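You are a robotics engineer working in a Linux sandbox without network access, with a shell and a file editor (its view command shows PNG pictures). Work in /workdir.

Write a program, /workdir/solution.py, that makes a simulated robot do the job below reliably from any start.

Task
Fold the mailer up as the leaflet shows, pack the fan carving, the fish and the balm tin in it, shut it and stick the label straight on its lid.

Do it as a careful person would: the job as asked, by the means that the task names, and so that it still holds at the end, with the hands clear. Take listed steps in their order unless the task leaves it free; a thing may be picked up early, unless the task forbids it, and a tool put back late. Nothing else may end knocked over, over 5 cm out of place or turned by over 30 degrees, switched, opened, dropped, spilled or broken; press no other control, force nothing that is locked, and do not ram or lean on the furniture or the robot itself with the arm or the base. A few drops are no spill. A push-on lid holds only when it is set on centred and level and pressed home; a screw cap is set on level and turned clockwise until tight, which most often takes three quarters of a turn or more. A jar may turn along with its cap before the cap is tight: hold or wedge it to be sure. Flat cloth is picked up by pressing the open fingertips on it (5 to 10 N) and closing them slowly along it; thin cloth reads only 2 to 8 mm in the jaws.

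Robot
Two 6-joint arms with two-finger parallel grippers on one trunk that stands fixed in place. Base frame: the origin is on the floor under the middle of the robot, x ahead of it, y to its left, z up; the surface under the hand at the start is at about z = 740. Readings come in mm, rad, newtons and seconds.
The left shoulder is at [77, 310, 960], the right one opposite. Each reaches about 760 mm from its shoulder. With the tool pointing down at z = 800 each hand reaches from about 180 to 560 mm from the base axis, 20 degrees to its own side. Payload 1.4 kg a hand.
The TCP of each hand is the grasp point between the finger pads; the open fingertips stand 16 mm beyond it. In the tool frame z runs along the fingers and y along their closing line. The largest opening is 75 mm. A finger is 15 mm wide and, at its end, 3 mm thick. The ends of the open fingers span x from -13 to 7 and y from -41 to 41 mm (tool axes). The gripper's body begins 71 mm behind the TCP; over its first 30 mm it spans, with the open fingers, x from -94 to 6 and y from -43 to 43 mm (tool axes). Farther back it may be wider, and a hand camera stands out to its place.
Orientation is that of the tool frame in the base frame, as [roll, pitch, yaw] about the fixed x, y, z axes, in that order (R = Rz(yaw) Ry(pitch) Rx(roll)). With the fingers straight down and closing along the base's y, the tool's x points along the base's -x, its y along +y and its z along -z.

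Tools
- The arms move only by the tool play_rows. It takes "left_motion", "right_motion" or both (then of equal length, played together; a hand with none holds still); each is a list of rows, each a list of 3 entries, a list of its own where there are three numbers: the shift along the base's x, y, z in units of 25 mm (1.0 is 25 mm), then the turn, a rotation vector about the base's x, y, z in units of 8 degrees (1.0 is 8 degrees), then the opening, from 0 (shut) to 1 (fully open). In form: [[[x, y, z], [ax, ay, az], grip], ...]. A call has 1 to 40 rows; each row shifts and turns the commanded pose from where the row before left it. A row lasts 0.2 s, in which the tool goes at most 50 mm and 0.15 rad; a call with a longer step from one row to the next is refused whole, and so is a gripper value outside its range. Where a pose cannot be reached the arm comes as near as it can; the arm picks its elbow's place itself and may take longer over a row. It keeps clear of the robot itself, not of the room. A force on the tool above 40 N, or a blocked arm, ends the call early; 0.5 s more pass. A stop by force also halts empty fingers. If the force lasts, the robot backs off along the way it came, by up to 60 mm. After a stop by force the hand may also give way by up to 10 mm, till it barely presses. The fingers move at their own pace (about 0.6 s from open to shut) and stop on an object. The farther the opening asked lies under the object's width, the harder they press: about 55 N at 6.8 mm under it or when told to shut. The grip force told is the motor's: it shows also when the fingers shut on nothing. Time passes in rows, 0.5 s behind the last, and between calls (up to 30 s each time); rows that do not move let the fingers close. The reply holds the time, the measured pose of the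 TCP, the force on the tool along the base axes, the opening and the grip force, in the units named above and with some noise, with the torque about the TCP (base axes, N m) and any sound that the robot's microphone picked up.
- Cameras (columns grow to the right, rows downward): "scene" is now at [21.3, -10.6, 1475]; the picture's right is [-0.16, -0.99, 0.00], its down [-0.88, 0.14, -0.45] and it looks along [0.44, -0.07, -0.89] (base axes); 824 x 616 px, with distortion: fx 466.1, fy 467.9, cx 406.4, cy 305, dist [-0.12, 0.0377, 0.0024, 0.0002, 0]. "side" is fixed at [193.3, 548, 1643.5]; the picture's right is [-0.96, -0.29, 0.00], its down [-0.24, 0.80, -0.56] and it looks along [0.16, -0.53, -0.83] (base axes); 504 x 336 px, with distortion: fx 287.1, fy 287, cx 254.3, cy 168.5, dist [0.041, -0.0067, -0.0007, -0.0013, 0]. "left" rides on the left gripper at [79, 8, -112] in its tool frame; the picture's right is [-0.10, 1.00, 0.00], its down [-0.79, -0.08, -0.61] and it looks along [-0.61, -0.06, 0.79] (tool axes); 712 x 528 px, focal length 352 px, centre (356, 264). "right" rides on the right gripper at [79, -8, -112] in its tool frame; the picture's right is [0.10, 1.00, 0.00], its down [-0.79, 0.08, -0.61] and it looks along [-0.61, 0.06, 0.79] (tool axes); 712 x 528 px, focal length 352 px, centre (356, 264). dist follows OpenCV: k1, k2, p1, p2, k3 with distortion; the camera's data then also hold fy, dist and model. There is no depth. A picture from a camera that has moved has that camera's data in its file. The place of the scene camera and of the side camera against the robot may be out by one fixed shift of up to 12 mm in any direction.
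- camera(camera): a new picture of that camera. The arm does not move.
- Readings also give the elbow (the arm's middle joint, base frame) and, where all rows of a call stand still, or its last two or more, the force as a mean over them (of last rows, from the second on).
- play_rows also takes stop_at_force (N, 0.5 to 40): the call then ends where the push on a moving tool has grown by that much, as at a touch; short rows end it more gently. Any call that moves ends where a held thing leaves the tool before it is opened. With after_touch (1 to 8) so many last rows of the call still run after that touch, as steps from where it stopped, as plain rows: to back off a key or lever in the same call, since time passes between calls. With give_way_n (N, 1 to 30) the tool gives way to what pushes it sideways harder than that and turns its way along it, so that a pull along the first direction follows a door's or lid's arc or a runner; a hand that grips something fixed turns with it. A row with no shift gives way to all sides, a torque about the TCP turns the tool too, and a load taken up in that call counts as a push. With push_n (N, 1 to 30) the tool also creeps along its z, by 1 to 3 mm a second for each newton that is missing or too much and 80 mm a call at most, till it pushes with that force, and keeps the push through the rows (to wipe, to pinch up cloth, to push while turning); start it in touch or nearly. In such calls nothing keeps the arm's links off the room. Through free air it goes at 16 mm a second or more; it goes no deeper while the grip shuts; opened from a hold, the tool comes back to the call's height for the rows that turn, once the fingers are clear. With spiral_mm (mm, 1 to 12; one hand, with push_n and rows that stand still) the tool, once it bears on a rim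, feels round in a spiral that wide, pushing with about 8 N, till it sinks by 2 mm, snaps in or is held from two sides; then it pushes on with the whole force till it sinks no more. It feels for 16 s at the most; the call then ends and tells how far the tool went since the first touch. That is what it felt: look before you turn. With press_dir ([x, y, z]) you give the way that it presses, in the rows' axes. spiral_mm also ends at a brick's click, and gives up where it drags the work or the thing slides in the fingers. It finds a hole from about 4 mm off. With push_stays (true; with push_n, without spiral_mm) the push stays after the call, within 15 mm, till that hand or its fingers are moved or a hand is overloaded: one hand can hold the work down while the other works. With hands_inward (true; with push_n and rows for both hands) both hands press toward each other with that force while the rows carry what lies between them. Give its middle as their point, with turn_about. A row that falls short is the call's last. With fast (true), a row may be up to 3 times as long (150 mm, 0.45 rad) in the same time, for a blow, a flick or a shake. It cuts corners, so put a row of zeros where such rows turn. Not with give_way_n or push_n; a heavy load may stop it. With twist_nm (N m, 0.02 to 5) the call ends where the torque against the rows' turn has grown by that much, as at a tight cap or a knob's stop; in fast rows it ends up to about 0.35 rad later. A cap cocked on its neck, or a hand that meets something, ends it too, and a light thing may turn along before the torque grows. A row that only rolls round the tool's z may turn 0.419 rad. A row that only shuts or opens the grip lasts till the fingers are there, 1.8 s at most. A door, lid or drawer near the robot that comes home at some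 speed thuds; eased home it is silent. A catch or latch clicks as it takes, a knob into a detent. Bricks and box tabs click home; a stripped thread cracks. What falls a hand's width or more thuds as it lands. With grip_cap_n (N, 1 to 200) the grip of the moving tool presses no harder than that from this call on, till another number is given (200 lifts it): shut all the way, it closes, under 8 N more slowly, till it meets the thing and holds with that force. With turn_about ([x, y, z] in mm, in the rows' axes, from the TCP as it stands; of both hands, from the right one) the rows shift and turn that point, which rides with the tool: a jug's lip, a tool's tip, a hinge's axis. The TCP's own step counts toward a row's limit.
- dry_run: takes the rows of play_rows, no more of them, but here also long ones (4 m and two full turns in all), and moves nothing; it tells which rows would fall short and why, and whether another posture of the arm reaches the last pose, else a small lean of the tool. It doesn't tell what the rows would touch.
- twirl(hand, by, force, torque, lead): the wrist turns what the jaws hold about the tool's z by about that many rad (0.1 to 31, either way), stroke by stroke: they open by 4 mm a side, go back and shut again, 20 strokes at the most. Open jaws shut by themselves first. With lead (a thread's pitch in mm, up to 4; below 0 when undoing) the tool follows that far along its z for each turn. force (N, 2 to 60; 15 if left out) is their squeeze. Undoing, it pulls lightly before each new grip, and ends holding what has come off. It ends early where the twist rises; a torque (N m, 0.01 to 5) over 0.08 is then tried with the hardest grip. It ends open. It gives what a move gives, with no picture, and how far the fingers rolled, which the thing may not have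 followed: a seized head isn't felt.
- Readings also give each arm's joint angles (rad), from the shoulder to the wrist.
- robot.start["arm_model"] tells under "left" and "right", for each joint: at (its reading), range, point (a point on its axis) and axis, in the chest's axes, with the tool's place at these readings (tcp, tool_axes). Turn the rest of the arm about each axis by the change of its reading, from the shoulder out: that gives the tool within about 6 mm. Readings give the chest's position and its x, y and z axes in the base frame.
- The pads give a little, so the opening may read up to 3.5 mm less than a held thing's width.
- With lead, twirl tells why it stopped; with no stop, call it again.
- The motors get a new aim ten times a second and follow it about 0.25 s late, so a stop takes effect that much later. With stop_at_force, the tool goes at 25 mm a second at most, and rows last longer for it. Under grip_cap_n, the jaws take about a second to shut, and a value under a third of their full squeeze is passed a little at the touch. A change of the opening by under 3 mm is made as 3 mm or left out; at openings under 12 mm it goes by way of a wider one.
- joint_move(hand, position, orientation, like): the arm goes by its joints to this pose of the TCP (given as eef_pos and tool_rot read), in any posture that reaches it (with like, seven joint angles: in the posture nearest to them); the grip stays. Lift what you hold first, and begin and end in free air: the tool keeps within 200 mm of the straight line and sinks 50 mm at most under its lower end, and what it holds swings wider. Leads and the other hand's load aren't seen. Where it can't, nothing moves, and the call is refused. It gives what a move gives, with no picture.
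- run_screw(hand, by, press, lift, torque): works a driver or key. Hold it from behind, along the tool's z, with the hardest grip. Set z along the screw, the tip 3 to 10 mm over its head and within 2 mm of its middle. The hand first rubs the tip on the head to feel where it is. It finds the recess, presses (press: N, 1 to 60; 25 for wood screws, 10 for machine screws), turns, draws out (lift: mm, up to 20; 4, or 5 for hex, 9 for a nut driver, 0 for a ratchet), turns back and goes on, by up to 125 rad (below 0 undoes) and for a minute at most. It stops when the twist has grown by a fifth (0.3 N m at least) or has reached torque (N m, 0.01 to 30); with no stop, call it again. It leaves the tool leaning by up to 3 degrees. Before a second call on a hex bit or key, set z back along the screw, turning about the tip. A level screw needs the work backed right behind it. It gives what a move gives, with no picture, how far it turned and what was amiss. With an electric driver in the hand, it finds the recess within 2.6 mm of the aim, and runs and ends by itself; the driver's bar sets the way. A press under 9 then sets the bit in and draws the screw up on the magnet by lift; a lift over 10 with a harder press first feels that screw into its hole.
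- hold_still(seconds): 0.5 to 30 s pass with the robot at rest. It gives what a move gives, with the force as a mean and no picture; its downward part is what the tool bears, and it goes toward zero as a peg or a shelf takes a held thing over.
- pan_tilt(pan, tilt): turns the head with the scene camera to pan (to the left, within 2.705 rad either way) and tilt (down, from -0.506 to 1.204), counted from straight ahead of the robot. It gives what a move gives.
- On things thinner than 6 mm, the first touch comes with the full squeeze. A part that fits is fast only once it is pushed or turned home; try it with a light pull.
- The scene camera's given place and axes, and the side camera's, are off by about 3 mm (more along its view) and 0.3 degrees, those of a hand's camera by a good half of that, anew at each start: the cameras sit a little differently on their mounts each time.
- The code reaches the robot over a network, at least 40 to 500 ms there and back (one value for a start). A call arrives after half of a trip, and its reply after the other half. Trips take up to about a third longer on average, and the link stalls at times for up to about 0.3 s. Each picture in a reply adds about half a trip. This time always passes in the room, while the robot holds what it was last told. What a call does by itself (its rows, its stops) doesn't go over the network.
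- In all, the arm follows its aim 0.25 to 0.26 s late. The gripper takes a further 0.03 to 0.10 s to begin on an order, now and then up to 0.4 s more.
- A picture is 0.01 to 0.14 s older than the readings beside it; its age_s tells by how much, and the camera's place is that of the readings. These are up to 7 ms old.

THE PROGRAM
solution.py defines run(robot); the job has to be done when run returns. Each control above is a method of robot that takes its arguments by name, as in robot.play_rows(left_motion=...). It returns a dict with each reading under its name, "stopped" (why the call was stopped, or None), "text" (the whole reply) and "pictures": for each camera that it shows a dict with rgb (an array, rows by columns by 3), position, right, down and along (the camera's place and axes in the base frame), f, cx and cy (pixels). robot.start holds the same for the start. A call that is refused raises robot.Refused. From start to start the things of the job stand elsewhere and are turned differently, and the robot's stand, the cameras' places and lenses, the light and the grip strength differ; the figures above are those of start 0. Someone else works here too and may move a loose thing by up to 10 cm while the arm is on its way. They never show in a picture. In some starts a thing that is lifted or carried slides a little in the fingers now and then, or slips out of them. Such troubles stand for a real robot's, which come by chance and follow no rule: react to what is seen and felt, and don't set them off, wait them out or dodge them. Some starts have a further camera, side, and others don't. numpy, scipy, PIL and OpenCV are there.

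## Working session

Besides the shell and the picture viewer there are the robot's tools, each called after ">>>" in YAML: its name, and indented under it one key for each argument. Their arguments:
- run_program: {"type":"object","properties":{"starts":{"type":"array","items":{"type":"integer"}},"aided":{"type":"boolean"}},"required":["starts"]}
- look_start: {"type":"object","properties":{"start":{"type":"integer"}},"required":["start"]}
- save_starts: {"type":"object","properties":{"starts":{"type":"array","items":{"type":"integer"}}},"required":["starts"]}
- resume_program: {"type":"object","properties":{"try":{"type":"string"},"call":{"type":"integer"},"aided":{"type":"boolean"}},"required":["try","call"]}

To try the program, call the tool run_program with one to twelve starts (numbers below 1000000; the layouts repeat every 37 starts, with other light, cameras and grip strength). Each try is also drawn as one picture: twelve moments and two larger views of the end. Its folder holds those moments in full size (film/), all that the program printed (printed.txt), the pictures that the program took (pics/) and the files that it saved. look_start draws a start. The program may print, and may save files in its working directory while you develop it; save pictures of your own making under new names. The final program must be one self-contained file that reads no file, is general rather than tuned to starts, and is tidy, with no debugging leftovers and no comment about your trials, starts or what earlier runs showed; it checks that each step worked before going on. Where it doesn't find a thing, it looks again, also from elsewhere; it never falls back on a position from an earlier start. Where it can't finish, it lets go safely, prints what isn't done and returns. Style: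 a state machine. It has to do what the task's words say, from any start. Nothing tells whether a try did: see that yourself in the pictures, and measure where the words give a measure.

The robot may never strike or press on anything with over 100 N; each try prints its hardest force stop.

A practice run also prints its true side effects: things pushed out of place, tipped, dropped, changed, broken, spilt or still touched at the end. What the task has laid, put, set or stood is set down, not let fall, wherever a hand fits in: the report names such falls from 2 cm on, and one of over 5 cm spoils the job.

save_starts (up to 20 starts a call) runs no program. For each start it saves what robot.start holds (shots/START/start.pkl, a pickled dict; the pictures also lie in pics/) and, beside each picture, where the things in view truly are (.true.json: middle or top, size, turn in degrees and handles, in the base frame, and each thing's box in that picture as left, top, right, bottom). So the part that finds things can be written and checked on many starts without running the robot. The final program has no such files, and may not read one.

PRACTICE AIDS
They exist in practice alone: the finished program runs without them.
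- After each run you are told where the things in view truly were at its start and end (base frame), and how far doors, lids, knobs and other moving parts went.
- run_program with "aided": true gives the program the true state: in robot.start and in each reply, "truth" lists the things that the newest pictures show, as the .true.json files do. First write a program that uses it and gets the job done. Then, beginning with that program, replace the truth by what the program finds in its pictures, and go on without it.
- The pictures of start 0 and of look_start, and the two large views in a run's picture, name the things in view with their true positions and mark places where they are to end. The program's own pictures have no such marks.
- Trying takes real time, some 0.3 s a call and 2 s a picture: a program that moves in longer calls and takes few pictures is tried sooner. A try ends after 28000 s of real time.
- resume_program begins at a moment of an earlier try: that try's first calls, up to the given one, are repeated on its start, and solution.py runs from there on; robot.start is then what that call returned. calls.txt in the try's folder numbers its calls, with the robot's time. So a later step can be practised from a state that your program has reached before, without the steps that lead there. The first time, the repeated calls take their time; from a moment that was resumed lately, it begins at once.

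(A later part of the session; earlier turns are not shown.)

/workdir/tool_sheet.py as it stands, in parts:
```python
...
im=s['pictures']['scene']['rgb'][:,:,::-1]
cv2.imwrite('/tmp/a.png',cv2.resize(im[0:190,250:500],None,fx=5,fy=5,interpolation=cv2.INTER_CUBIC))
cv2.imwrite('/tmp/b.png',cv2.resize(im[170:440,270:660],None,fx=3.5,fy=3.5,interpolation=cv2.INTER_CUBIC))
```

```bash
cd /workdir; ls -R runs/003_start0 | head -80; cut -c1-600 runs/003_start0/printed.txt | head -40; cat runs/003_start0/calls.txt | cut -c1-200
```

```text
runs/003_start0:
calls.txt
film
film.png
log.pkl
pics
printed.txt
solution.py

runs/003_start0/film:
00_0s.png
01_2s.png
02_2s.png
03_7s.png
04_13s.png
05_13s.png
06_15s.png
07_15s.png
08_21s.png
09_22s.png
10_22s.png
11_22s.png

runs/003_start0/pics:
000_left.json
000_left.png
000_right.json
000_right.png
000_scene.json
000_scene.png
000_side.json
000_side.png
002_scene.json
002_scene.png
004_right.json
004_right.png
006_right.json
006_right.png
009_right.json
009_right.png
012_right.json
012_right.png
014_right.json
014_right.png
015_scene.json
015_scene.png
018_left.json
018_left.png
020_right.json
020_right.png
021_scene.json
021_scene.png
022_side.json
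022_side.png
/workdir/runs/003_start0 ['Refused', 'start']
right cmd [ 300. -400. 1000.] err [ 3.   0.8 -0.5] [-0.67 -0.39 -1.41] F [-4.3, 1.0, -2.2] q [-0.332, 0.113, 0.0, 1.627, 1.391, 1.581, -0.307] None
1.8500266075134277 dict_keys(['stopped', 'text', 'clock', 'left_eef_pos', 'left_tool_rot', 'left_wrist_force', 'left_moment', 'left_finger_gap', 'left_finger_force', 'left_joint angles', 'left_elbow', 'right_eef_pos', 'right_tool_rot', 'right_wrist_force', 'right_moment', 'right_finger_gap', 'right_finger_force', 'right_joint angles', 'right_elbow', "right joints allow a turn about the tool's z of", 'chest position', 'chest axes', 'head pan, tilt', 'truth', 'pictures']) clock: 1.9
left_eef_pos: [270.7, 449.8, 955.0]
left_tool_rot: [3.138, -0.007, -3.132]
left_wrist_force: [-1.0, -0.1, -0.1]
left_moment: [-0.02, -0.01, -0.01]
left_finger_gap: 75.0
left_finger_force: 0.1
left_joint angles: [-0.529, 0.099, 0.0, 1.822, 1.225, 1.578, -0.518]
left_elbow: [99.9, 322.9, 1222.9]
right_eef_pos: [303.0, -399.2, 999.5]
right_tool_rot: [-3.13, 0.007, 3.117]
right_wrist_force: [-4.3, 1.0, -2.2]
right_moment: [-0.02, 0.0, -0.06]
right_finger_gap: 75.0
right_finger_force: 0.1
right_joint angles: [-0.332, 0.113, 0.0, 1.627, 1.391, 1.581, -0.307]
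right_elbow: [107.1, -315.9, 1222.1]
right joints allow a turn about the tool's z of: [2.443, -1.745]
chest position: [0.2, 0.0, 960.0]
chest axes: [[1.0, 0.0, 0.0], [0.0, 1.0, 0.0], [0.0, 0.0, 1.0]]
head pan, tilt: [-0.157, 1.107] []
[{'name': 'mailer', 'centre': [294.0, -123.0, 741.0], 'size': [196.0, 123.0, 3.0], 'yaw': -89.0, 'tilt': 0, 'foot_top_z': [740.0, 743.0]}, {'name': 'fan carving', 'centre': [550.0, 215.0, 757.0], 'size': [97.0, 54.0, 16.0], 'yaw': -90.0, 'tilt': 0, 'foot_top_z': [749.0, 765.0]}, {'name': 'mailer inside', 'top': [298.0, -123.0, 743.0], 'size': [152.0, 96.0], 'yaw': -89.0}, {'name': 'fish', 'centre': [470.0, 216.0, 757.0], 'size': [92.0, 35.0, 17.0], 'yaw': -90.0, 'tilt': 0, 'foot_top_z': [749.0, 766.0]}, {'name': 'balm tin', 'centre': [390.0, 215.0, 757.0], 'size': [49.0, 49.0, 16.0], 'yaw': -9
1.9212183952331543 dict_keys(['stopped', 'text', 'taken', 'truth', 'pictures']) taken ['scene']
right cmd [ 300. -125.  900.] err [ 1.4 -2.  -1.5] [ 0.09 -0.69  0.86] F [-5.5, -3.1, -0.2] q [0.476, 0.562, 0.0, 1.539, 1.346, 1.422, 0.438] None
right cmd [ 420. -125.  900.] err [ 6.5  4.9 -1.4] [ 1.1  -1.7  -0.67] F [1.1, 0.2, 1.0] q [0.386, 0.892, 0.0, 0.901, 1.475, 1.497, 0.391] None
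right cmd [ 520. -125.  900.] err [-9.5 -0.9 -6.1] [-0.01  3.2  -0.22] F [6.1, 1.7, -0.7] q [0.41, 0.541, 0.0, 1.525, 0.559, 1.785, 0.358] None
right cmd [ 380. -450.  880.] err [ 2.8 -0.4  0.7] [-0.89 -0.76 -1.46] F [-4.8, 2.5, -0.4] q [-0.415, 0.365, 0.0, 1.775, 0.82, 1.513, -0.386] None
right cmd [ 330. -450.  800.] err [-14.8   5.7  -5.2] [ 1.46  4.14 -1.13] F [2.7, -1.0, -2.0] q [-0.586, 0.192, 0.0, 2.454, 0.122, 1.316, -0.511] None
right cmd [ 330. -300.  950.] err [ 3.9  2.3 -0.6] [ 0.44 -1.26  0.9 ] F [-4.4, -0.3, -1.8] q [0.005, 0.159, 0.0, 1.772, 1.187, 1.562, -0.01] None
left cmd [300. 120. 950.] err [-3.6  5.5 -1.7] [1.   1.08 0.14] F [-4.0, 1.7, -1.8] q [0.567, -0.168, 0.0, 2.131, 0.73, 1.342, -0.422] None
right cmd [ 330. -100.  900.] err [-2.3 -1.5 -0.2] [0.2  0.52 0.89] F [-3.8, -2.7, -0.9] q [0.565, 0.415, 0.0, 1.642, 1.087, 1.564, 0.55] None
1 1.9 s play_rows
2 2.3 s camera
3 5.1 s play_rows
4 5.4 s camera
5 7.2 s play_rows
6 7.5 s camera
7 9.6 s play_rows
8 9.9 s camera
9 12.8 s play_rows
10 13.1 s camera
11 14.7 s play_rows
12 15.0 s camera
13 15.4 s camera
14 17.7 s play_rows
15 20.4 s play_rows
16 20.7 s camera
17 21.1 s camera
18 21.6 s camera
19 22.1 s camera
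```

View /workdir/runs/003_start0/film.png

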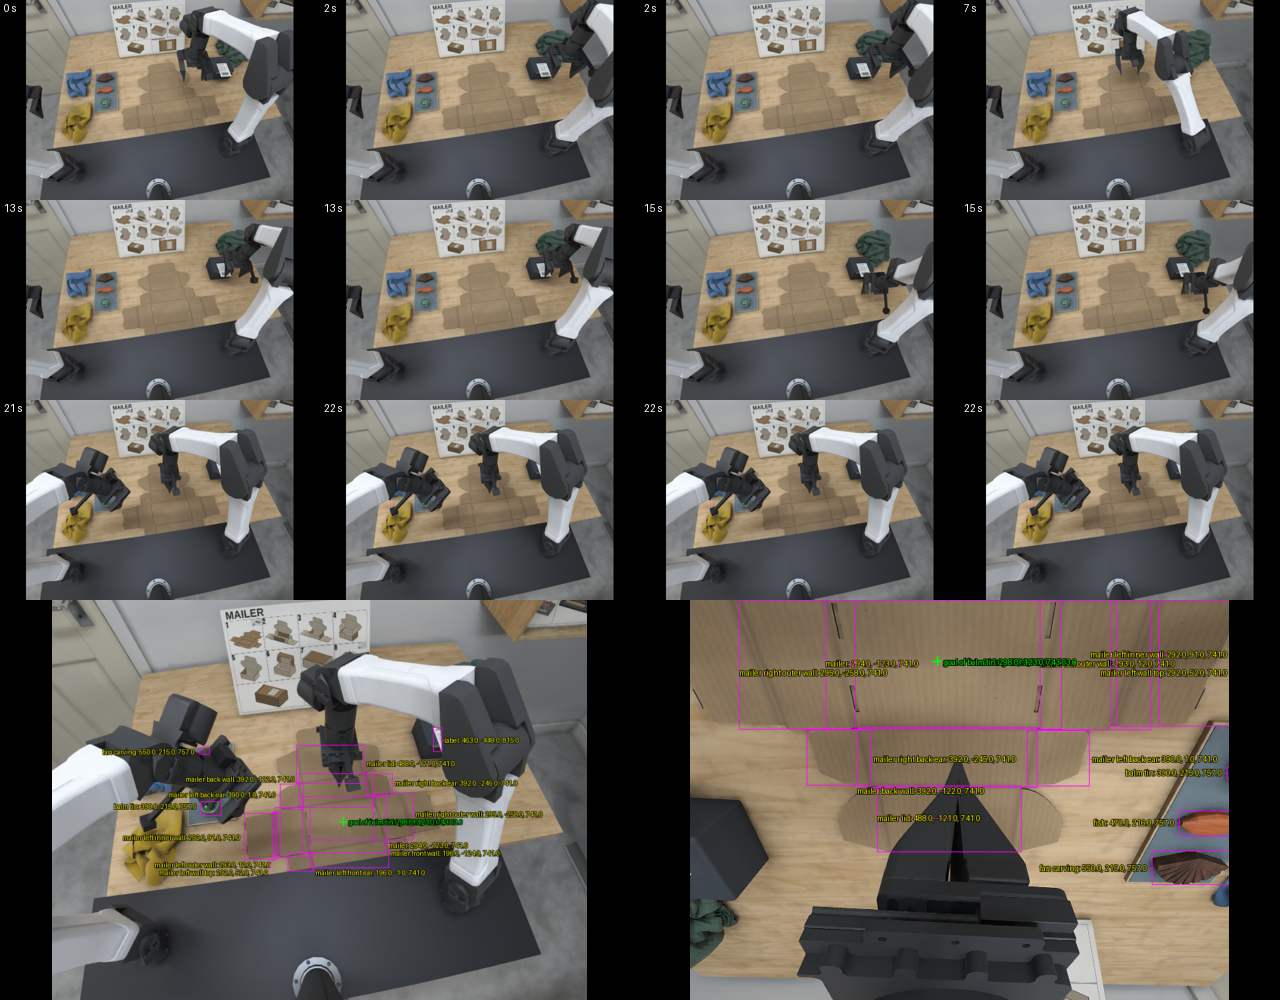

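```bash
cd /workdir; cat > m.py <<'E'
#!/usr/bin/env python3
# montage: m.py [-w width] [-c cols] [-r x0,y0,x1,y1] files
import sys,cv2,numpy as np,argparse,os
p=argparse.ArgumentParser();p.add_argument('-w',type=int,default=520);p.add_argument('-c',type=int,default=3);p.add_argument('-r');p.add_argument('-o',default='/tmp/m.jpg');p.add_argument('f',nargs='+');a=p.parse_args()
ims=[]
for f in a.f:
    im=cv2.imread(f)
    if a.r and ('scene' in f or 'film' in f):
        x0,y0,x1,y1=map(int,a.r.split(','));im=im[y0:y1,x0:x1]
    h=a.w*3//4
    s=min(a.w/im.shape[1],h/im.shape[0])
    im=cv2.resize(im,None,fx=s,fy=s,interpolation=cv2.INTER_AREA if s<1 else cv2.INTER_CUBIC)
    c=np.zeros((h,a.w,3),np.uint8);c[:im.shape[0],:im.shape[1]]=im[:h,:a.w]
    cv2.putText(c,os.path.basename(f)[:-4],(3,14),0,0.5,(0,0,0),3);cv2.putText(c,os.path.basename(f)[:-4],(3,14),0,0.5,(0,255,255),1)
    ims.append(c)
while len(ims)%a.c: ims.append(ims[0]*0)
cv2.imwrite(a.o,np.vstack([np.hstack(ims[i:i+a.c]) for i in range(0,len(ims),a.c)]),[1,90])
E
chmod +x m.py; cd runs/003_start0/pics; /workdir/m.py -w 712 -c 2 004_right.png 009_right.png 012_right.png 014_right.png 018_left.png 020_right.png
```

```text
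(no output)
```

View /tmp/m.jpg

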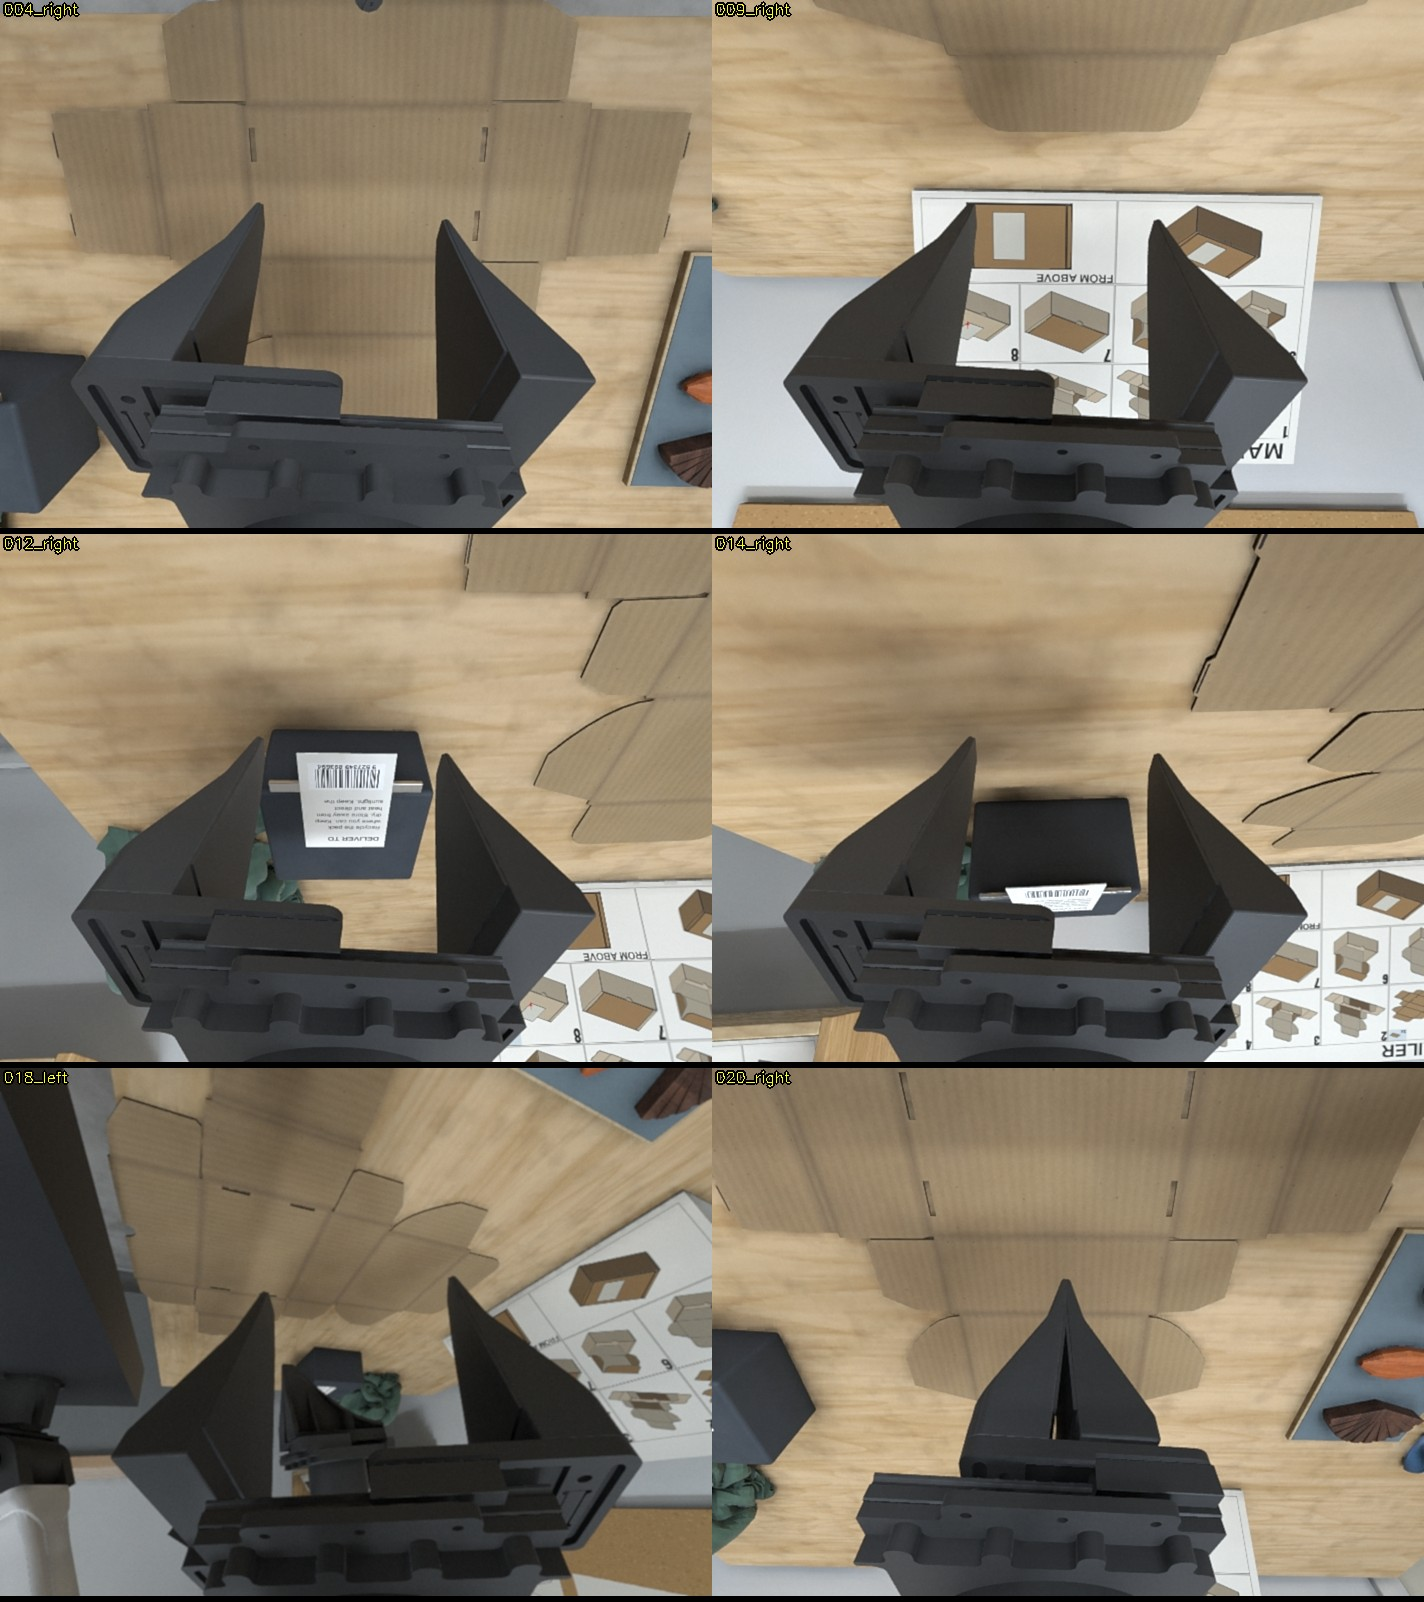

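```bash
cd /workdir; cat > t3.py <<'E'
import pickle,numpy as np
from scipy.spatial.transform import Rotation as Rot
np.set_printoptions(precision=2, suppress=True, linewidth=200)
def rv(v): return Rot.from_rotvec(v).as_matrix()
for i in (0,5,12):
  s=pickle.load(open(f'shots/{i}/start.pkl','rb'))
  for h in ('left','right'):
    m=s['arm_model'][h]
    P=np.array(m['point']);A=np.array(m['axis']);t=np.array(m['tcp']);R=np.array(m['tool_axes']).T
    q=np.array([0,0,0,np.pi/2,0,np.pi/2,0])
    for j in range(7):
        if j==2: continue
        Q=rv(A[j]/np.linalg.norm(A[j])*(q[j]-m['at'][j]))
        P[j+1:]=(P[j+1:]-P[j])@Q.T+P[j];A[j+1:]=A[j+1:]@Q.T;t=Q@(t-P[j])+P[j];R=Q@R
    print(i,h);print(np.c_[P,A].tolist() if 0 else np.c_[P,A] if i==0 else '');print(t,R.ravel())
E
python3 t3.py
```

```text
0 left
[[ 60.   300.   -40.9    0.     0.    -1.  ]
 [ 80.03 299.99   0.    -0.     1.     0.  ]
 [ 80.03 299.99   0.     0.     0.     0.  ]
 [ 80.04 300.   263.98  -0.     1.     0.  ]
 [325.07 299.99 323.93  -0.     1.     0.  ]
 [399.01 300.03 363.4    0.     0.     1.  ]
 [434.27 300.07 323.85  -1.    -0.     0.  ]]
[565.27 300.08 279.83] [-0. -0.  1. -0.  1.  0. -1. -0. -0.]
0 right
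[[  60.   -300.    -40.9     0.      0.      1.  ]
 [  79.96 -300.      0.     -0.      1.      0.  ]
 [  79.96 -300.      0.      0.      0.      0.  ]
 [  80.01 -299.95  263.97   -0.      1.     -0.  ]
 [ 324.94 -299.98  324.04   -0.      1.     -0.  ]
 [ 399.   -300.    363.56    0.      0.     -1.  ]
 [ 434.24 -299.99  324.08    1.     -0.      0.  ]]
[ 565.29 -299.93  280.09] [ 0. -0.  1.  0.  1. -0. -1. -0.  0.]
5 left

[565.4  300.01 279.99] [-0.  0.  1.  0.  1. -0. -1.  0. -0.]
5 right

[ 565.3  -300.    280.02] [ 0.  0.  1. -0.  1. -0. -1. -0.  0.]
12 left

[565.36 300.   280.01] [-0.  0.  1. -0.  1. -0. -1. -0. -0.]
12 right

[ 565.35 -299.98  280.07] [ 0.  0.  1. -0.  1. -0. -1. -0. -0.]
```

```bash
cd /workdir; cat > dev/kin.py <<'E'
import numpy as np, cv2, pickle, time
from scipy.spatial.transform import Rotation as Rot
np.set_printoptions(precision=1, suppress=True, linewidth=200)
H=('left','right'); SIDE={'left':1,'right':-1}
def rv(v): return cv2.Rodrigues(np.asarray(v,float))[0]
def Rx(d): return rv([np.radians(d),0,0])
def Ry(d): return rv([0,np.radians(d),0])
def Rz(d): return rv([0,0,np.radians(d)])
def logR(R): return Rot.from_matrix(R).as_rotvec()
DOWN=np.diag([-1.,1,-1])
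T0=np.array([[0,0,1.],[0,1,0],[-1,0,0]])
LO=np.array([-147,-88,-88,-88,-88,-118.]);HI=np.array([147,118,85,88,88,118.])
def canon(h,q):
    s=-SIDE[h]; q=np.degrees(q)
    return np.array([s*q[0],q[1],q[3]-90,q[4],-s*(q[5]-90),s*q[6]])
def chain(h,a):
    p=np.array([60,300.*SIDE[h],960]);R=Rz(a[0]);P=[p];A=[R[:,2]]
    p=p+R@[20,0,0];P.append(p);A.append(R[:,1]);R=R@Ry(a[1])
    p=p+R@[0,0,264];P.append(p);A.append(R[:,1]);R=R@Ry(a[2])
    p=p+R@[245,0,60];P.append(p);A.append(R[:,1]);R=R@Ry(a[3])
    p=p+R@[74,0,0];P.append(p);A.append(R[:,2]);R=R@Rz(a[4])
    P.append(p);A.append(R[:,0]);R=R@Rx(a[5])
    return np.array(P),np.array(A),p+R@[166.3,0,-44],R@T0
def fk(h,a): return chain(h,a)[2:]
def jac(h,a):
    P,A,p,R=chain(h,a); return np.vstack([np.cross(A,p-P).T,A.T])
def ik(h,p,R):
    L=R@T0.T; W=np.asarray(p,float)-L@[166.3,0,-44]-[60,300*SIDE[h],960]
    a1=np.arctan2(W[1],W[0]); M=rv([0,0,-a1])@L
    a5=np.arcsin(np.clip(M[1,0],-1,1)); ph=np.arctan2(-M[2,0],M[0,0]); a6=np.arctan2(-M[1,2],M[1,1])
    if ph<-2: ph+=2*np.pi
    r=np.hypot(W[0],W[1])-20-74*np.cos(ph); z=W[2]+74*np.sin(ph)
    l1,l2=264,np.hypot(245,60); c=(r*r+z*z-l1*l1-l2*l2)/(2*l1*l2)
    e=np.arccos(np.clip(c,-1,1))
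    a2=np.arctan2(r,z)-np.arctan2(l2*np.sin(e),l1+l2*np.cos(e)); a3=e-np.arctan2(245,60)
    return np.degrees([a1,a2,a3,ph-a2-a3,a5,a6])
def margin(a): return min((a-LO).min(),(HI-a).min())
def frame(z,x):
    z=np.array(z,float);z/=np.linalg.norm(z);x=np.array(x,float);x-=z*(x@z);x/=np.linalg.norm(x)
    return np.c_[x,np.cross(z,x),z]
E
cat > dev/bot1.py <<'E'
class Bot:
    def __init__(s,robot):
        s.r=robot; s.last=robot.start
        if 'clock' not in s.last: s.last=robot.hold_still(seconds=0.5)
        s.cmd={h:list(s.meas(h)) for h in H}
        s.grip={h:min(1,s.last[h+'_finger_gap']/75) for h in H}
        s.log=[]; s.v=True
    def meas(s,h):
        return np.array(s.last[h+'_eef_pos'],float),Rot.from_euler('xyz',s.last[h+'_tool_rot']).as_matrix()
    def q(s,h): return canon(h,s.last[h+'_joint angles'])
    def play(s,paths,**kw):
        rows={}
        for h,path in paths.items():
            rows[h]=[]
            for p,R,g in path:
                rows[h].append([list((p-s.cmd[h][0])/25),list(logR(R@s.cmd[h][1].T)/np.radians(8)),g])
                s.cmd[h]=[p,R]; s.grip[h]=g
        n=len(rows[h])
        for i in range(0,n,40):
            s.last=s.r.play_rows(**{h+'_motion':r[i:i+40] for h,r in rows.items()},**kw)
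        s.rec()
        if s.v:
          for h in paths:
            p,R=s.meas(h)
            print(h,'cmd',s.cmd[h][0],'err',p-s.cmd[h][0],'dq',s.q(h)-ik(h,*s.cmd[h]),'F',s.last[h+'_wrist_force'],s.last['stopped'])
    def goj(s,left=None,right=None,tail=0,rate=5,**kw):
        tg={h:t for h,t in zip(H,(left,right)) if t is not None}
        a0={h:ik(h,*s.cmd[h]) for h in tg}; a1={h:ik(h,t[0],t[1]) for h,t in tg.items()}
        for h in tg: assert margin(a1[h])>0,(h,a1[h])
        n=max(1,int(max(np.abs(a1[h]-a0[h]).max() for h in tg)/rate))
        while True:
            paths={h:[(*fk(h,a0[h]+(a1[h]-a0[h])*i/n),tg[h][2]) for i in range(n+1)] for h in tg}
            if all(np.linalg.norm(a[0]-b[0])<48 and np.linalg.norm(logR(a[1]@b[1].T))<0.145 for P in paths.values() for a,b in zip(P,P[1:])): break
            n+=1
        s.play({h:P[1:]+P[-1:]*tail for h,P in paths.items()},**kw)
    def go(s,left=None,right=None,step=40,ang=0.14,tail=0,**kw):
        tg={h:t for h,t in zip(H,(left,right)) if t is not None}
        n=1
        for h,(p,R,g) in tg.items():
            n=max(n,int(np.ceil(np.linalg.norm(p-s.cmd[h][0])/step)),int(np.ceil(np.linalg.norm(logR(R@s.cmd[h][1].T))/ang)))
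        paths={}
        for h,(p,R,g) in tg.items():
            p0,R0=s.cmd[h];w=logR(R@R0.T)
            paths[h]=[(p0+(p-p0)*i/n,rv(w*i/n)@R0,g) for i in list(range(1,n+1))+[n]*tail]
        s.play(paths,**kw)
    def rec(s,**k):
        s.log.append(dict(s.last,cmd={h:list(s.cmd[h]) for h in H},**k))
    def cam(s,c):
        r=s.r.camera(camera=c); s.rec(); s.log[-1].update(r)
        s.truth={t['name']:t for t in r.get('truth',[])}
        return r['pictures'][c]
E
cat > dev/e2.py <<'E'
def run(robot):
    b=Bot(robot)
    b.goj(right=([330,-50,1150],frame([0,1,0],[0,0,-1]),1))
    z=np.array([0.5,0.85,0.2]);z/=np.linalg.norm(z)
    c=np.array([260,-130,1230.]); v=c-[21,-10,1475]; v/=np.linalg.norm(v); z-=v*(z@v)
    R=frame(z,-np.cross(z,v)*np.sign(np.cross(z,v)[0]))
    b.goj(right=(c+R@[40,0,50],R,0)); b.cam('scene')
    R=frame(z,v)
    b.goj(right=(c+R@[40,0,50],R,0)); b.cam('scene')
    b.goj(right=(c+R@[40,0,50],R,1),tail=3); b.cam('scene')
    b.goj(right=([300,-200,950],DOWN,0))
    rng=np.random.default_rng(0)
    for h in ('right','left'):
        k=0
        while k<14:
            p=np.array([330,-120,850])+rng.uniform(-1,1,3)*[90,130,30]
            R=Rz(SIDE[h]*-rng.uniform(-30,130))@Ry(rng.uniform(-30,25))@Rx(rng.uniform(-25,25))@DOWN
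            if margin(ik(h,p,R))<8: continue
            if min((p+R@np.array(x))[0] for x in ([100,0,-112],[-94,43,-71],[-94,-43,-71]))<200: continue
            b.goj(**{h:(p,R,0)},tail=2); b.cam(h); k+=1
        b.goj(**{h:([300,400*SIDE[h],950],DOWN,0)})
    pickle.dump(b.log,open('log.pkl','wb'))
E
cat dev/kin.py dev/bot1.py dev/e2.py > solution.py
cat > t4.py <<'E'
from solution import *
L=pickle.load(open('runs/003_start0/log.pkl','rb'))
for l in L:
    if 'clock' not in l: continue
    for h in H[1:]:
        a=canon(h,l[h+'_joint angles']);p,R=fk(h,a)
        print(p-l[h+'_eef_pos'],ik(h,p,R)-a, a-ik(h,*l['cmd'][h]))
print(ik('right',[330,-50,1150],frame([0,1,0],[0,0,-1])))
z=np.array([0.5,0.85,0.2]);z/=np.linalg.norm(z)
c=np.array([260,-130,1230.]); v=c-[21,-10,1475]; v/=np.linalg.norm(v); z-=v*(z@v)
R=frame(z,-np.cross(z,v)*np.sign(np.cross(z,v)[0]))
print(ik('right',c+R@[40,0,50],R));R=frame(z,v);print(ik('right',c+R@[40,0,50],R))
E
python3 t4.py
```

```text
[-0.2 -0.4  0.1] [-0. -0.  0.  0.  0.  0.] [ 0.4  0.1 -0.  -0.6 -0.6  1.8]
[-0.3 -0.2 -0. ] [-0.  0.  0. -0. -0.  0.] [-0.1 -0.2  0.5 -0.6 -0.5 -0.8]
[-0.1  0.3  0.1] [ 0. -0.  0. -0.  0.  0.] [ 0.1 -0.2  0.1 -1.9  0.5  0.7]
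[ 0.2 -0.3 -0.1] [ 0. -0.  0. -0.  0.  0.] [-0.1  0.7 -0.8  3.2  1.   0.8]
[0.5 0.4 0. ] [ 0.  0. -0. -0.  0.  0.] [ 0.4 -0.4  0.4 -1.3 -0.8  1.7]
[-0.5  0.6 -0.4] [ 0. -0.  0.  0. -0.  0.] [ 0.1  0.4 -0.3  4.2 -1.5  0.7]
[-0.   0.1 -0.2] [ 0.  0. -0.  0. -0.  0.] [ 0.3 -0.4  0.4 -1.4  0.5 -0.6]
[0.6 0.2 0.3] [ 0. -0.  0. -0.  0.  0.] [-0.1 -0.2  0.4 -0.   0.4 -1. ]
[ 17.2 -13.7  32.6 -18.9  72.8  -0. ]
[ 27.9 -44.1  45.2 -10.3  27.6  47.3]
[ 29.8 -44.7  45.4  -9.7  25.8 -43. ]
```

>>> run_program:
  starts: [0]
  aided: true

```text
start 0: the program ran to its end; ended at 140 s after 66 calls; force stops 0; side effects: none; picture: runs/004_start0/film.png
truly, at the start (base frame, mm): mailer middle [294.0, -123.0, 741.0], turned -89.0 degrees; fan carving middle [550.0, 215.0, 757.0], turned -90.0 degrees; mailer inside top [298.0, -123.0, 743.0], turned -89.0 degrees; fish middle [470.0, 216.0, 757.0], turned -90.0 degrees; balm tin middle [390.0, 215.0, 757.0], turned -90.0 degrees; label middle [463.0, -449.0, 815.0], turned -93.0 degrees; yellow duster middle [308.0, 366.0, 758.0], its own corners [[218.0, 404.0, 741.0], [199.0, 359.0, 741.0], [398.0, 365.0, 741.0], [348.0, 435.0, 743.0]], 31% lying open; mailer right back ear middle [392.0, -245.0, 741.0], turned to 0.0 degrees (shut 90.0, open 0.0); mailer right outer wall middle [295.0, -258.0, 741.0], turned to 0.0 degrees (shut 90.0, open 0.0); mailer back wall middle [392.0, -122.0, 741.0], turned to -0.0 degrees (shut 90.0, open 0.0); mailer right wall top middle [296.0, -298.0, 741.0], turned to 0.0 degrees (shut 90.0, open 0.0); mailer right inner wall middle [296.0, -337.0, 741.0], turned to 0.0 degrees (shut 90.0, open 0.0); mailer right front ear middle [198.0, -246.0, 741.0], turned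 to -0.0 degrees (shut 90.0, open 0.0); mailer right lid wing middle [490.0, -236.0, 741.0], turned to 0.0 degrees (shut 90.0, open 0.0); mailer front wall middle [196.0, -124.0, 741.0], turned to 0.0 degrees (shut 90.0, open 0.0); mailer lid middle [488.0, -121.0, 741.0], turned to -0.0 degrees (shut 90.0, open 0.0)
truly, at the end (base frame, mm): mailer middle [294.0, -123.0, 741.0], turned -89.0 degrees; fan carving middle [550.0, 215.0, 757.0], turned -90.0 degrees; mailer inside top [298.0, -123.0, 743.0], turned -89.0 degrees; fish middle [470.0, 216.0, 757.0], turned -90.0 degrees; balm tin middle [390.0, 215.0, 757.0], turned -90.0 degrees; label middle [463.0, -449.0, 815.0], turned -93.0 degrees; yellow duster middle [308.0, 366.0, 758.0], its own corners [[218.0, 404.0, 741.0], [199.0, 359.0, 741.0], [398.0, 365.0, 741.0], [348.0, 435.0, 743.0]], 31% lying open; mailer right inner wall middle [296.0, -337.0, 741.0], turned to 0.0 degrees (shut 90.0, open 0.0); mailer right wall top middle [296.0, -298.0, 741.0], turned to 0.0 degrees (shut 90.0, open 0.0); mailer right outer wall middle [295.0, -258.0, 741.0], turned to 0.0 degrees (shut 90.0, open 0.0); mailer right back ear middle [392.0, -245.0, 741.0], turned to 0.0 degrees (shut 90.0, open 0.0); label feeder middle [501.0, -451.0, 777.0], turned -93.0 degrees; mailer right front ear middle [198.0, -246.0, 741.0], turned to -0.0 degrees (shut 90.0, open 0.0); blue duster middle [534.0, 374.0, 755.0], its own corners [[510.0, 367.0, 746.0], [465.0, 342.0, 741.0], [644.0, 345.0, 741.0], [640.0, 470.0, 741.0]], 35% lying open; mailer right lid wing middle [490.0, -236.0, 741.0], turned to 0.0 degrees (shut 90.0, open 0.0); order board middle [470.0, 215.0, 744.0], turned -90.0 degrees
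truly, parts that move: mailer right back ear turns from 90 (shut) to 0 (open) degrees: 0 at the start, 0 to 0 on the way, 0 at the end; mailer right outer wall turns from 90 (shut) to 0 (open) degrees: 0 at the start, 0 to 0 on the way, 0 at the end; mailer back wall turns from 90 (shut) to 0 (open) degrees: -0 at the start, -0 to -0 on the way, -0 at the end; mailer right wall top turns from 90 (shut) to 0 (open) degrees: 0 at the start, 0 to 0 on the way, 0 at the end; mailer right inner wall turns from 90 (shut) to 0 (open) degrees: 0 at the start, 0 to 0 on the way, 0 at the end; mailer right front ear turns from 90 (shut) to 0 (open) degrees: -0 at the start, -0 to -0 on the way, -0 at the end; mailer right lid wing turns from 90 (shut) to 0 (open) degrees: 0 at the start, 0 to 0 on the way, 0 at the end; mailer front wall turns from 90 (shut) to 0 (open) degrees: 0 at the start, 0 to 0 on the way, 0 at the end
  -2.4 -0.6] dq [ 0.   0.1  0.   0.2 -0.7  0.4] F [4.3, 2.2, -1.4] None
right cmd [ 300.5 -210.9  847. ] err [-1.7 -0.1 -0.8] dq [-0.2  0.1 -0.2  0.7  0.6 -0.7] F [1.9, 0.9, 0.4] None
right cmd [ 312.8 -198.4  825.4] err [ 1.8 -1.7 -0. ] dq [ 0.  -0.3  0.2 -0.4 -0.7 -0.6] F [-5.1, -0.8, 0.5] None
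right cmd [319.3  -1.8 850. ] err [ 2.6 -1.6 -0.7] dq [-0.1 -0.5  0.4 -0.7 -0.7 -0.8] F [-5.9, -3.5, 0.2] None
right cmd [ 410.8 -130.4  865.5] err [1.2 2.4 0.7] dq [ 0.1  0.1 -0.4 -0.1  0.5  0.5] F [-7.1, -2.7, -0.8] None
right cmd [314.6 -59.  862.7] err [-0.  -3.6 -1.8] dq [-0.1  0.2  0.2  0.1 -0.7  0.6] F [4.1, 2.6, -0.8] None
right cmd [384.3  -9.9 836. ] err [2.1 1.3 1.9] dq [-0.1 -0.4  0.2 -0.5  0.4 -0.7] F [-6.5, -3.6, 0.5] None
right cmd [ 300. -400.  950.] err [ 0.9  0.4 -0.9] dq [-0.   0.8 -0.5  0.4  0.5 -0.9] F [3.6, -2.3, 1.0] None
left cmd [ 376.4 -116.7  875.7] err [-1.2  2.7 -0.9] dq [-0.1 -0.5  0.7 -0.1  0.6  0.7] F [-6.8, 5.4, -0.6] None
left cmd [ 302.  -138.1  878. ] err [-0.2 -1.7 -1. ] dq [ 0.1  0.4 -0.4 -0.  -0.4 -0.5] F [-3.1, 3.9, -1.0] None
left cmd [313.2 -13.4 822.6] err [-2.7  1.8 -2.3] dq [ 0.1  0.1  0.1  0.3 -0.4 -0.7] F [3.4, -4.1, -0.8] None
left cmd [398.4 -38.8 860.1] err [-1.8 -2.2  0.7] dq [-0.1 -0.2 -0.2 -0.2 -0.6 -0.9] F [-4.7, 7.2, 0.4] None
left cmd [311.2 -13.3 853.7] err [-0.5  2.8 -0.6] dq [-0.1  0.2 -0.2  0.8  0.4  0.5] F [2.9, -4.8, -0.2] None
left cmd [ 332.7 -223.4  877.8] err [-0.4 -2.2  3. ] dq [-0.1 -2.6  4.7 -2.8 -0.5  0.4] F [-2.0, 4.8, 0.3] None
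left cmd [ 271.9 -149.1  823.8] err [-1.3  3.5 -3. ] dq [-0.   0.3  0.1  0.6  0.4 -0.7] F [3.9, -5.4, -1.7] None
left cmd [357.9 -12.4 823.9] err [-0.5 -1.   1.1] dq [ 0.1 -0.4  0.4 -0.4 -0.5 -0.5] F [-5.6, 4.9, -0.3] None
left cmd [374.  -28.5 828.3] err [-0.5 -1.9  0.7] dq [ 0.1 -0.4  0.5 -0.7 -0.6  0.5] F [1.4, -2.7, 1.4] None
left cmd [ 404.5 -126.2  871.8] err [ 1.2 -0.2  2.5] dq [ 0.  -0.4  0.4 -0.4  0.4  0.1] F [1.2, -2.8, 0.6] None
left cmd [316.3 -97.6 827.4] err [-3.7  2.5 -2.6] dq [-0.  -0.1  0.5  0.3 -0.7 -0.8] F [1.7, -6.8, -1.6] None
left cmd [335.8 -38.6 879.8] err [-0.8  3.6 -1.7] dq [0.1 0.1 0.2 0.5 0.1 0.8] F [4.1, -4.9, 0.1] None
left cmd [ 382.1 -105.2  833.3] err [-2.9  1.9  1.4] dq [ 0.  -0.4  0.   1.  -0.4 -0.9] F [-2.9, 4.7, 0.0] None
left cmd [369.  -82.  856.7] err [-0.8 -1.6  2.3] dq [-0.1 -0.6  0.7 -0.6 -0.3  0.5] F [-6.0, 9.0, -2.4] None
left cmd [300. 400. 950.] err [-2.4 -0.6  1.3] dq [-0.1  0.3 -0.5  1.   0.6 -1.6] F [3.7, 1.1, 1.1] None
```

```bash
cd /workdir; ls runs/004_start0/pics | grep scene.png; cd runs/004_start0/pics; /workdir/m.py -w 800 -c 2 -r 320,0,824,378 $(ls *scene.png | tail -3)
```

```text
000_scene.png
004_scene.png
006_scene.png
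008_scene.png
```

View /tmp/m.jpg

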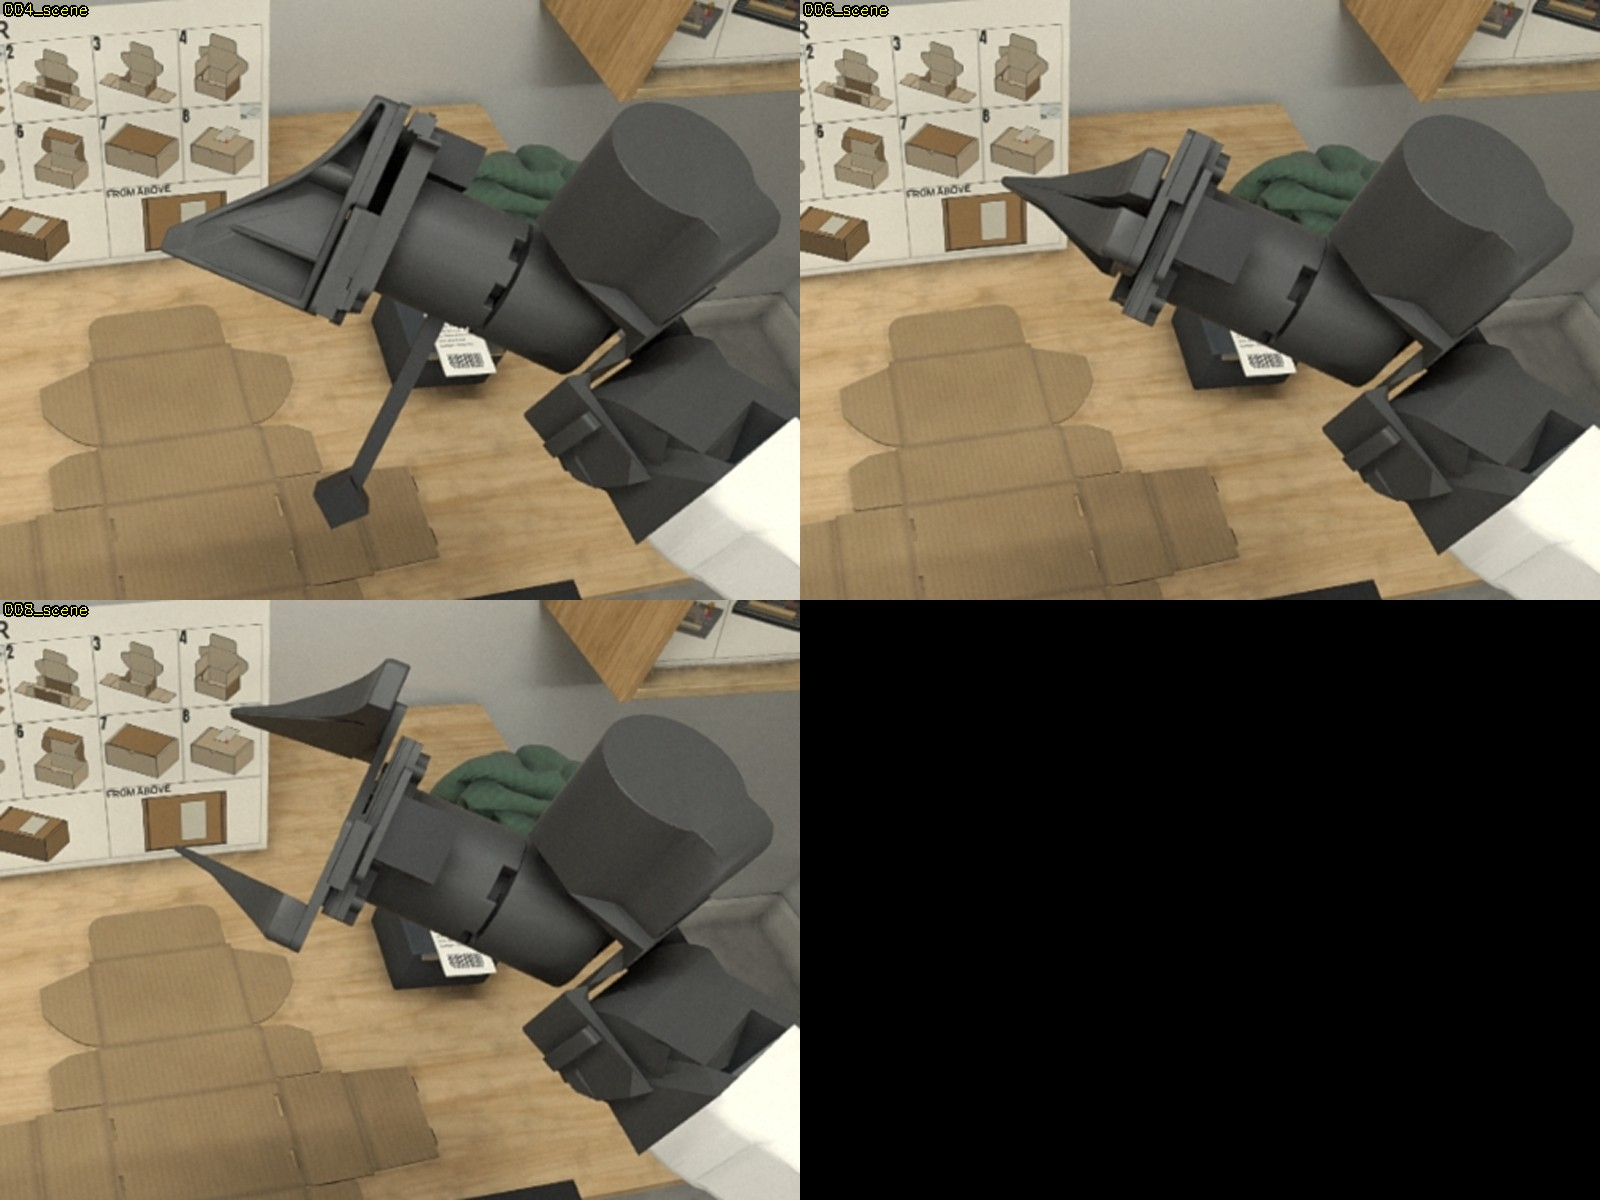

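```bash
cd /workdir; cat > dev/cam.py <<'E'
class Cam:
    def __init__(s,pic):
        s.rgb=pic['rgb']; s.p=np.array(pic['position'],float)
        u,_,vt=np.linalg.svd(np.c_[pic['right'],pic['down'],pic['along']]); s.R=u@vt
        s.K=np.array([[pic['f'],0,pic['cx']],[0,pic.get('fy',pic['f']),pic['cy']],[0,0,1.]])
        s.d=np.array(pic.get('dist',np.zeros(5)),float)
    def proj(s,P):
        X=(np.asarray(P,float)-s.p)@s.R; z=np.maximum(X[...,2],1e-3); x=X[...,0]/z; y=X[...,1]/z
        k1,k2,p1,p2,k3=s.d; r=np.minimum(x*x+y*y,4); f=1+r*(k1+r*(k2+r*k3))
        u=x*f+2*p1*x*y+p2*(r+2*x*x); v=y*f+p1*(r+2*y*y)+2*p2*x*y
        return np.stack([u*s.K[0,0]+s.K[0,2],v*s.K[1,1]+s.K[1,2]],-1)
    def ray(s,uv):
        n=cv2.undistortPoints(np.asarray(uv,float).reshape(-1,1,2),s.K,s.d).reshape(-1,2)
        return np.c_[n,np.ones(len(n))]@s.R.T
    def on(s,uv,z):
        d=s.ray(uv); return s.p+d*((z-s.p[2])/d[:,2:])
    def ortho(s,o,ex,ey,w,h):
        P=np.asarray(o)+np.arange(w)[None,:,None]*np.asarray(ex)+np.arange(h)[:,None,None]*np.asarray(ey)
        uv=np.clip(s.proj(P),-1e4,1e4).astype(np.float32)
        return cv2.remap(s.rgb,uv[...,0],uv[...,1],cv2.INTER_CUBIC)
E
cat > t5.py <<'E'
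exec(open('dev/kin.py').read());exec(open('dev/cam.py').read())
L=[l for l in pickle.load(open('runs/004_start0/log.pkl','rb')) if l['pictures']]
out=[]
for k,l in enumerate(L[:3]):
    c=Cam(l['pictures']['scene']);p=np.array(l['right_eef_pos']);R=Rot.from_euler('xyz',l['right_tool_rot']).as_matrix()
    S=2.4;ax=0 if k==0 else 1
    e=R[:,ax]; o=p-e*110-R[:,2]*240-(R[:,0]*30 if k else 0)
    im=c.ortho(o,e/S,R[:,2]/S,int(220*S),int(280*S))[:,:,::-1].copy()
    im=(255*(im/255.)**0.6).astype(np.uint8)
    for v in range(-100,110,20):
        cv2.line(im,(int((v+110)*S),0),(int((v+110)*S),2000),(0,0,255) if v==0 else (255,255,0),1);cv2.putText(im,str(v),(int((v+110)*S),12),0,0.4,(0,0,255))
    for v in range(-240,40,20):
        cv2.line(im,(0,int((v+240)*S)),(2000,int((v+240)*S)),(0,0,255) if v==0 else (255,255,0),1);cv2.putText(im,str(v),(0,int((v+240)*S)),0,0.4,(0,0,255))
    out.append(im)
cv2.imwrite('/tmp/a.png',np.hstack(out))
E
python3 t5.py
```

```text
(no output)
```

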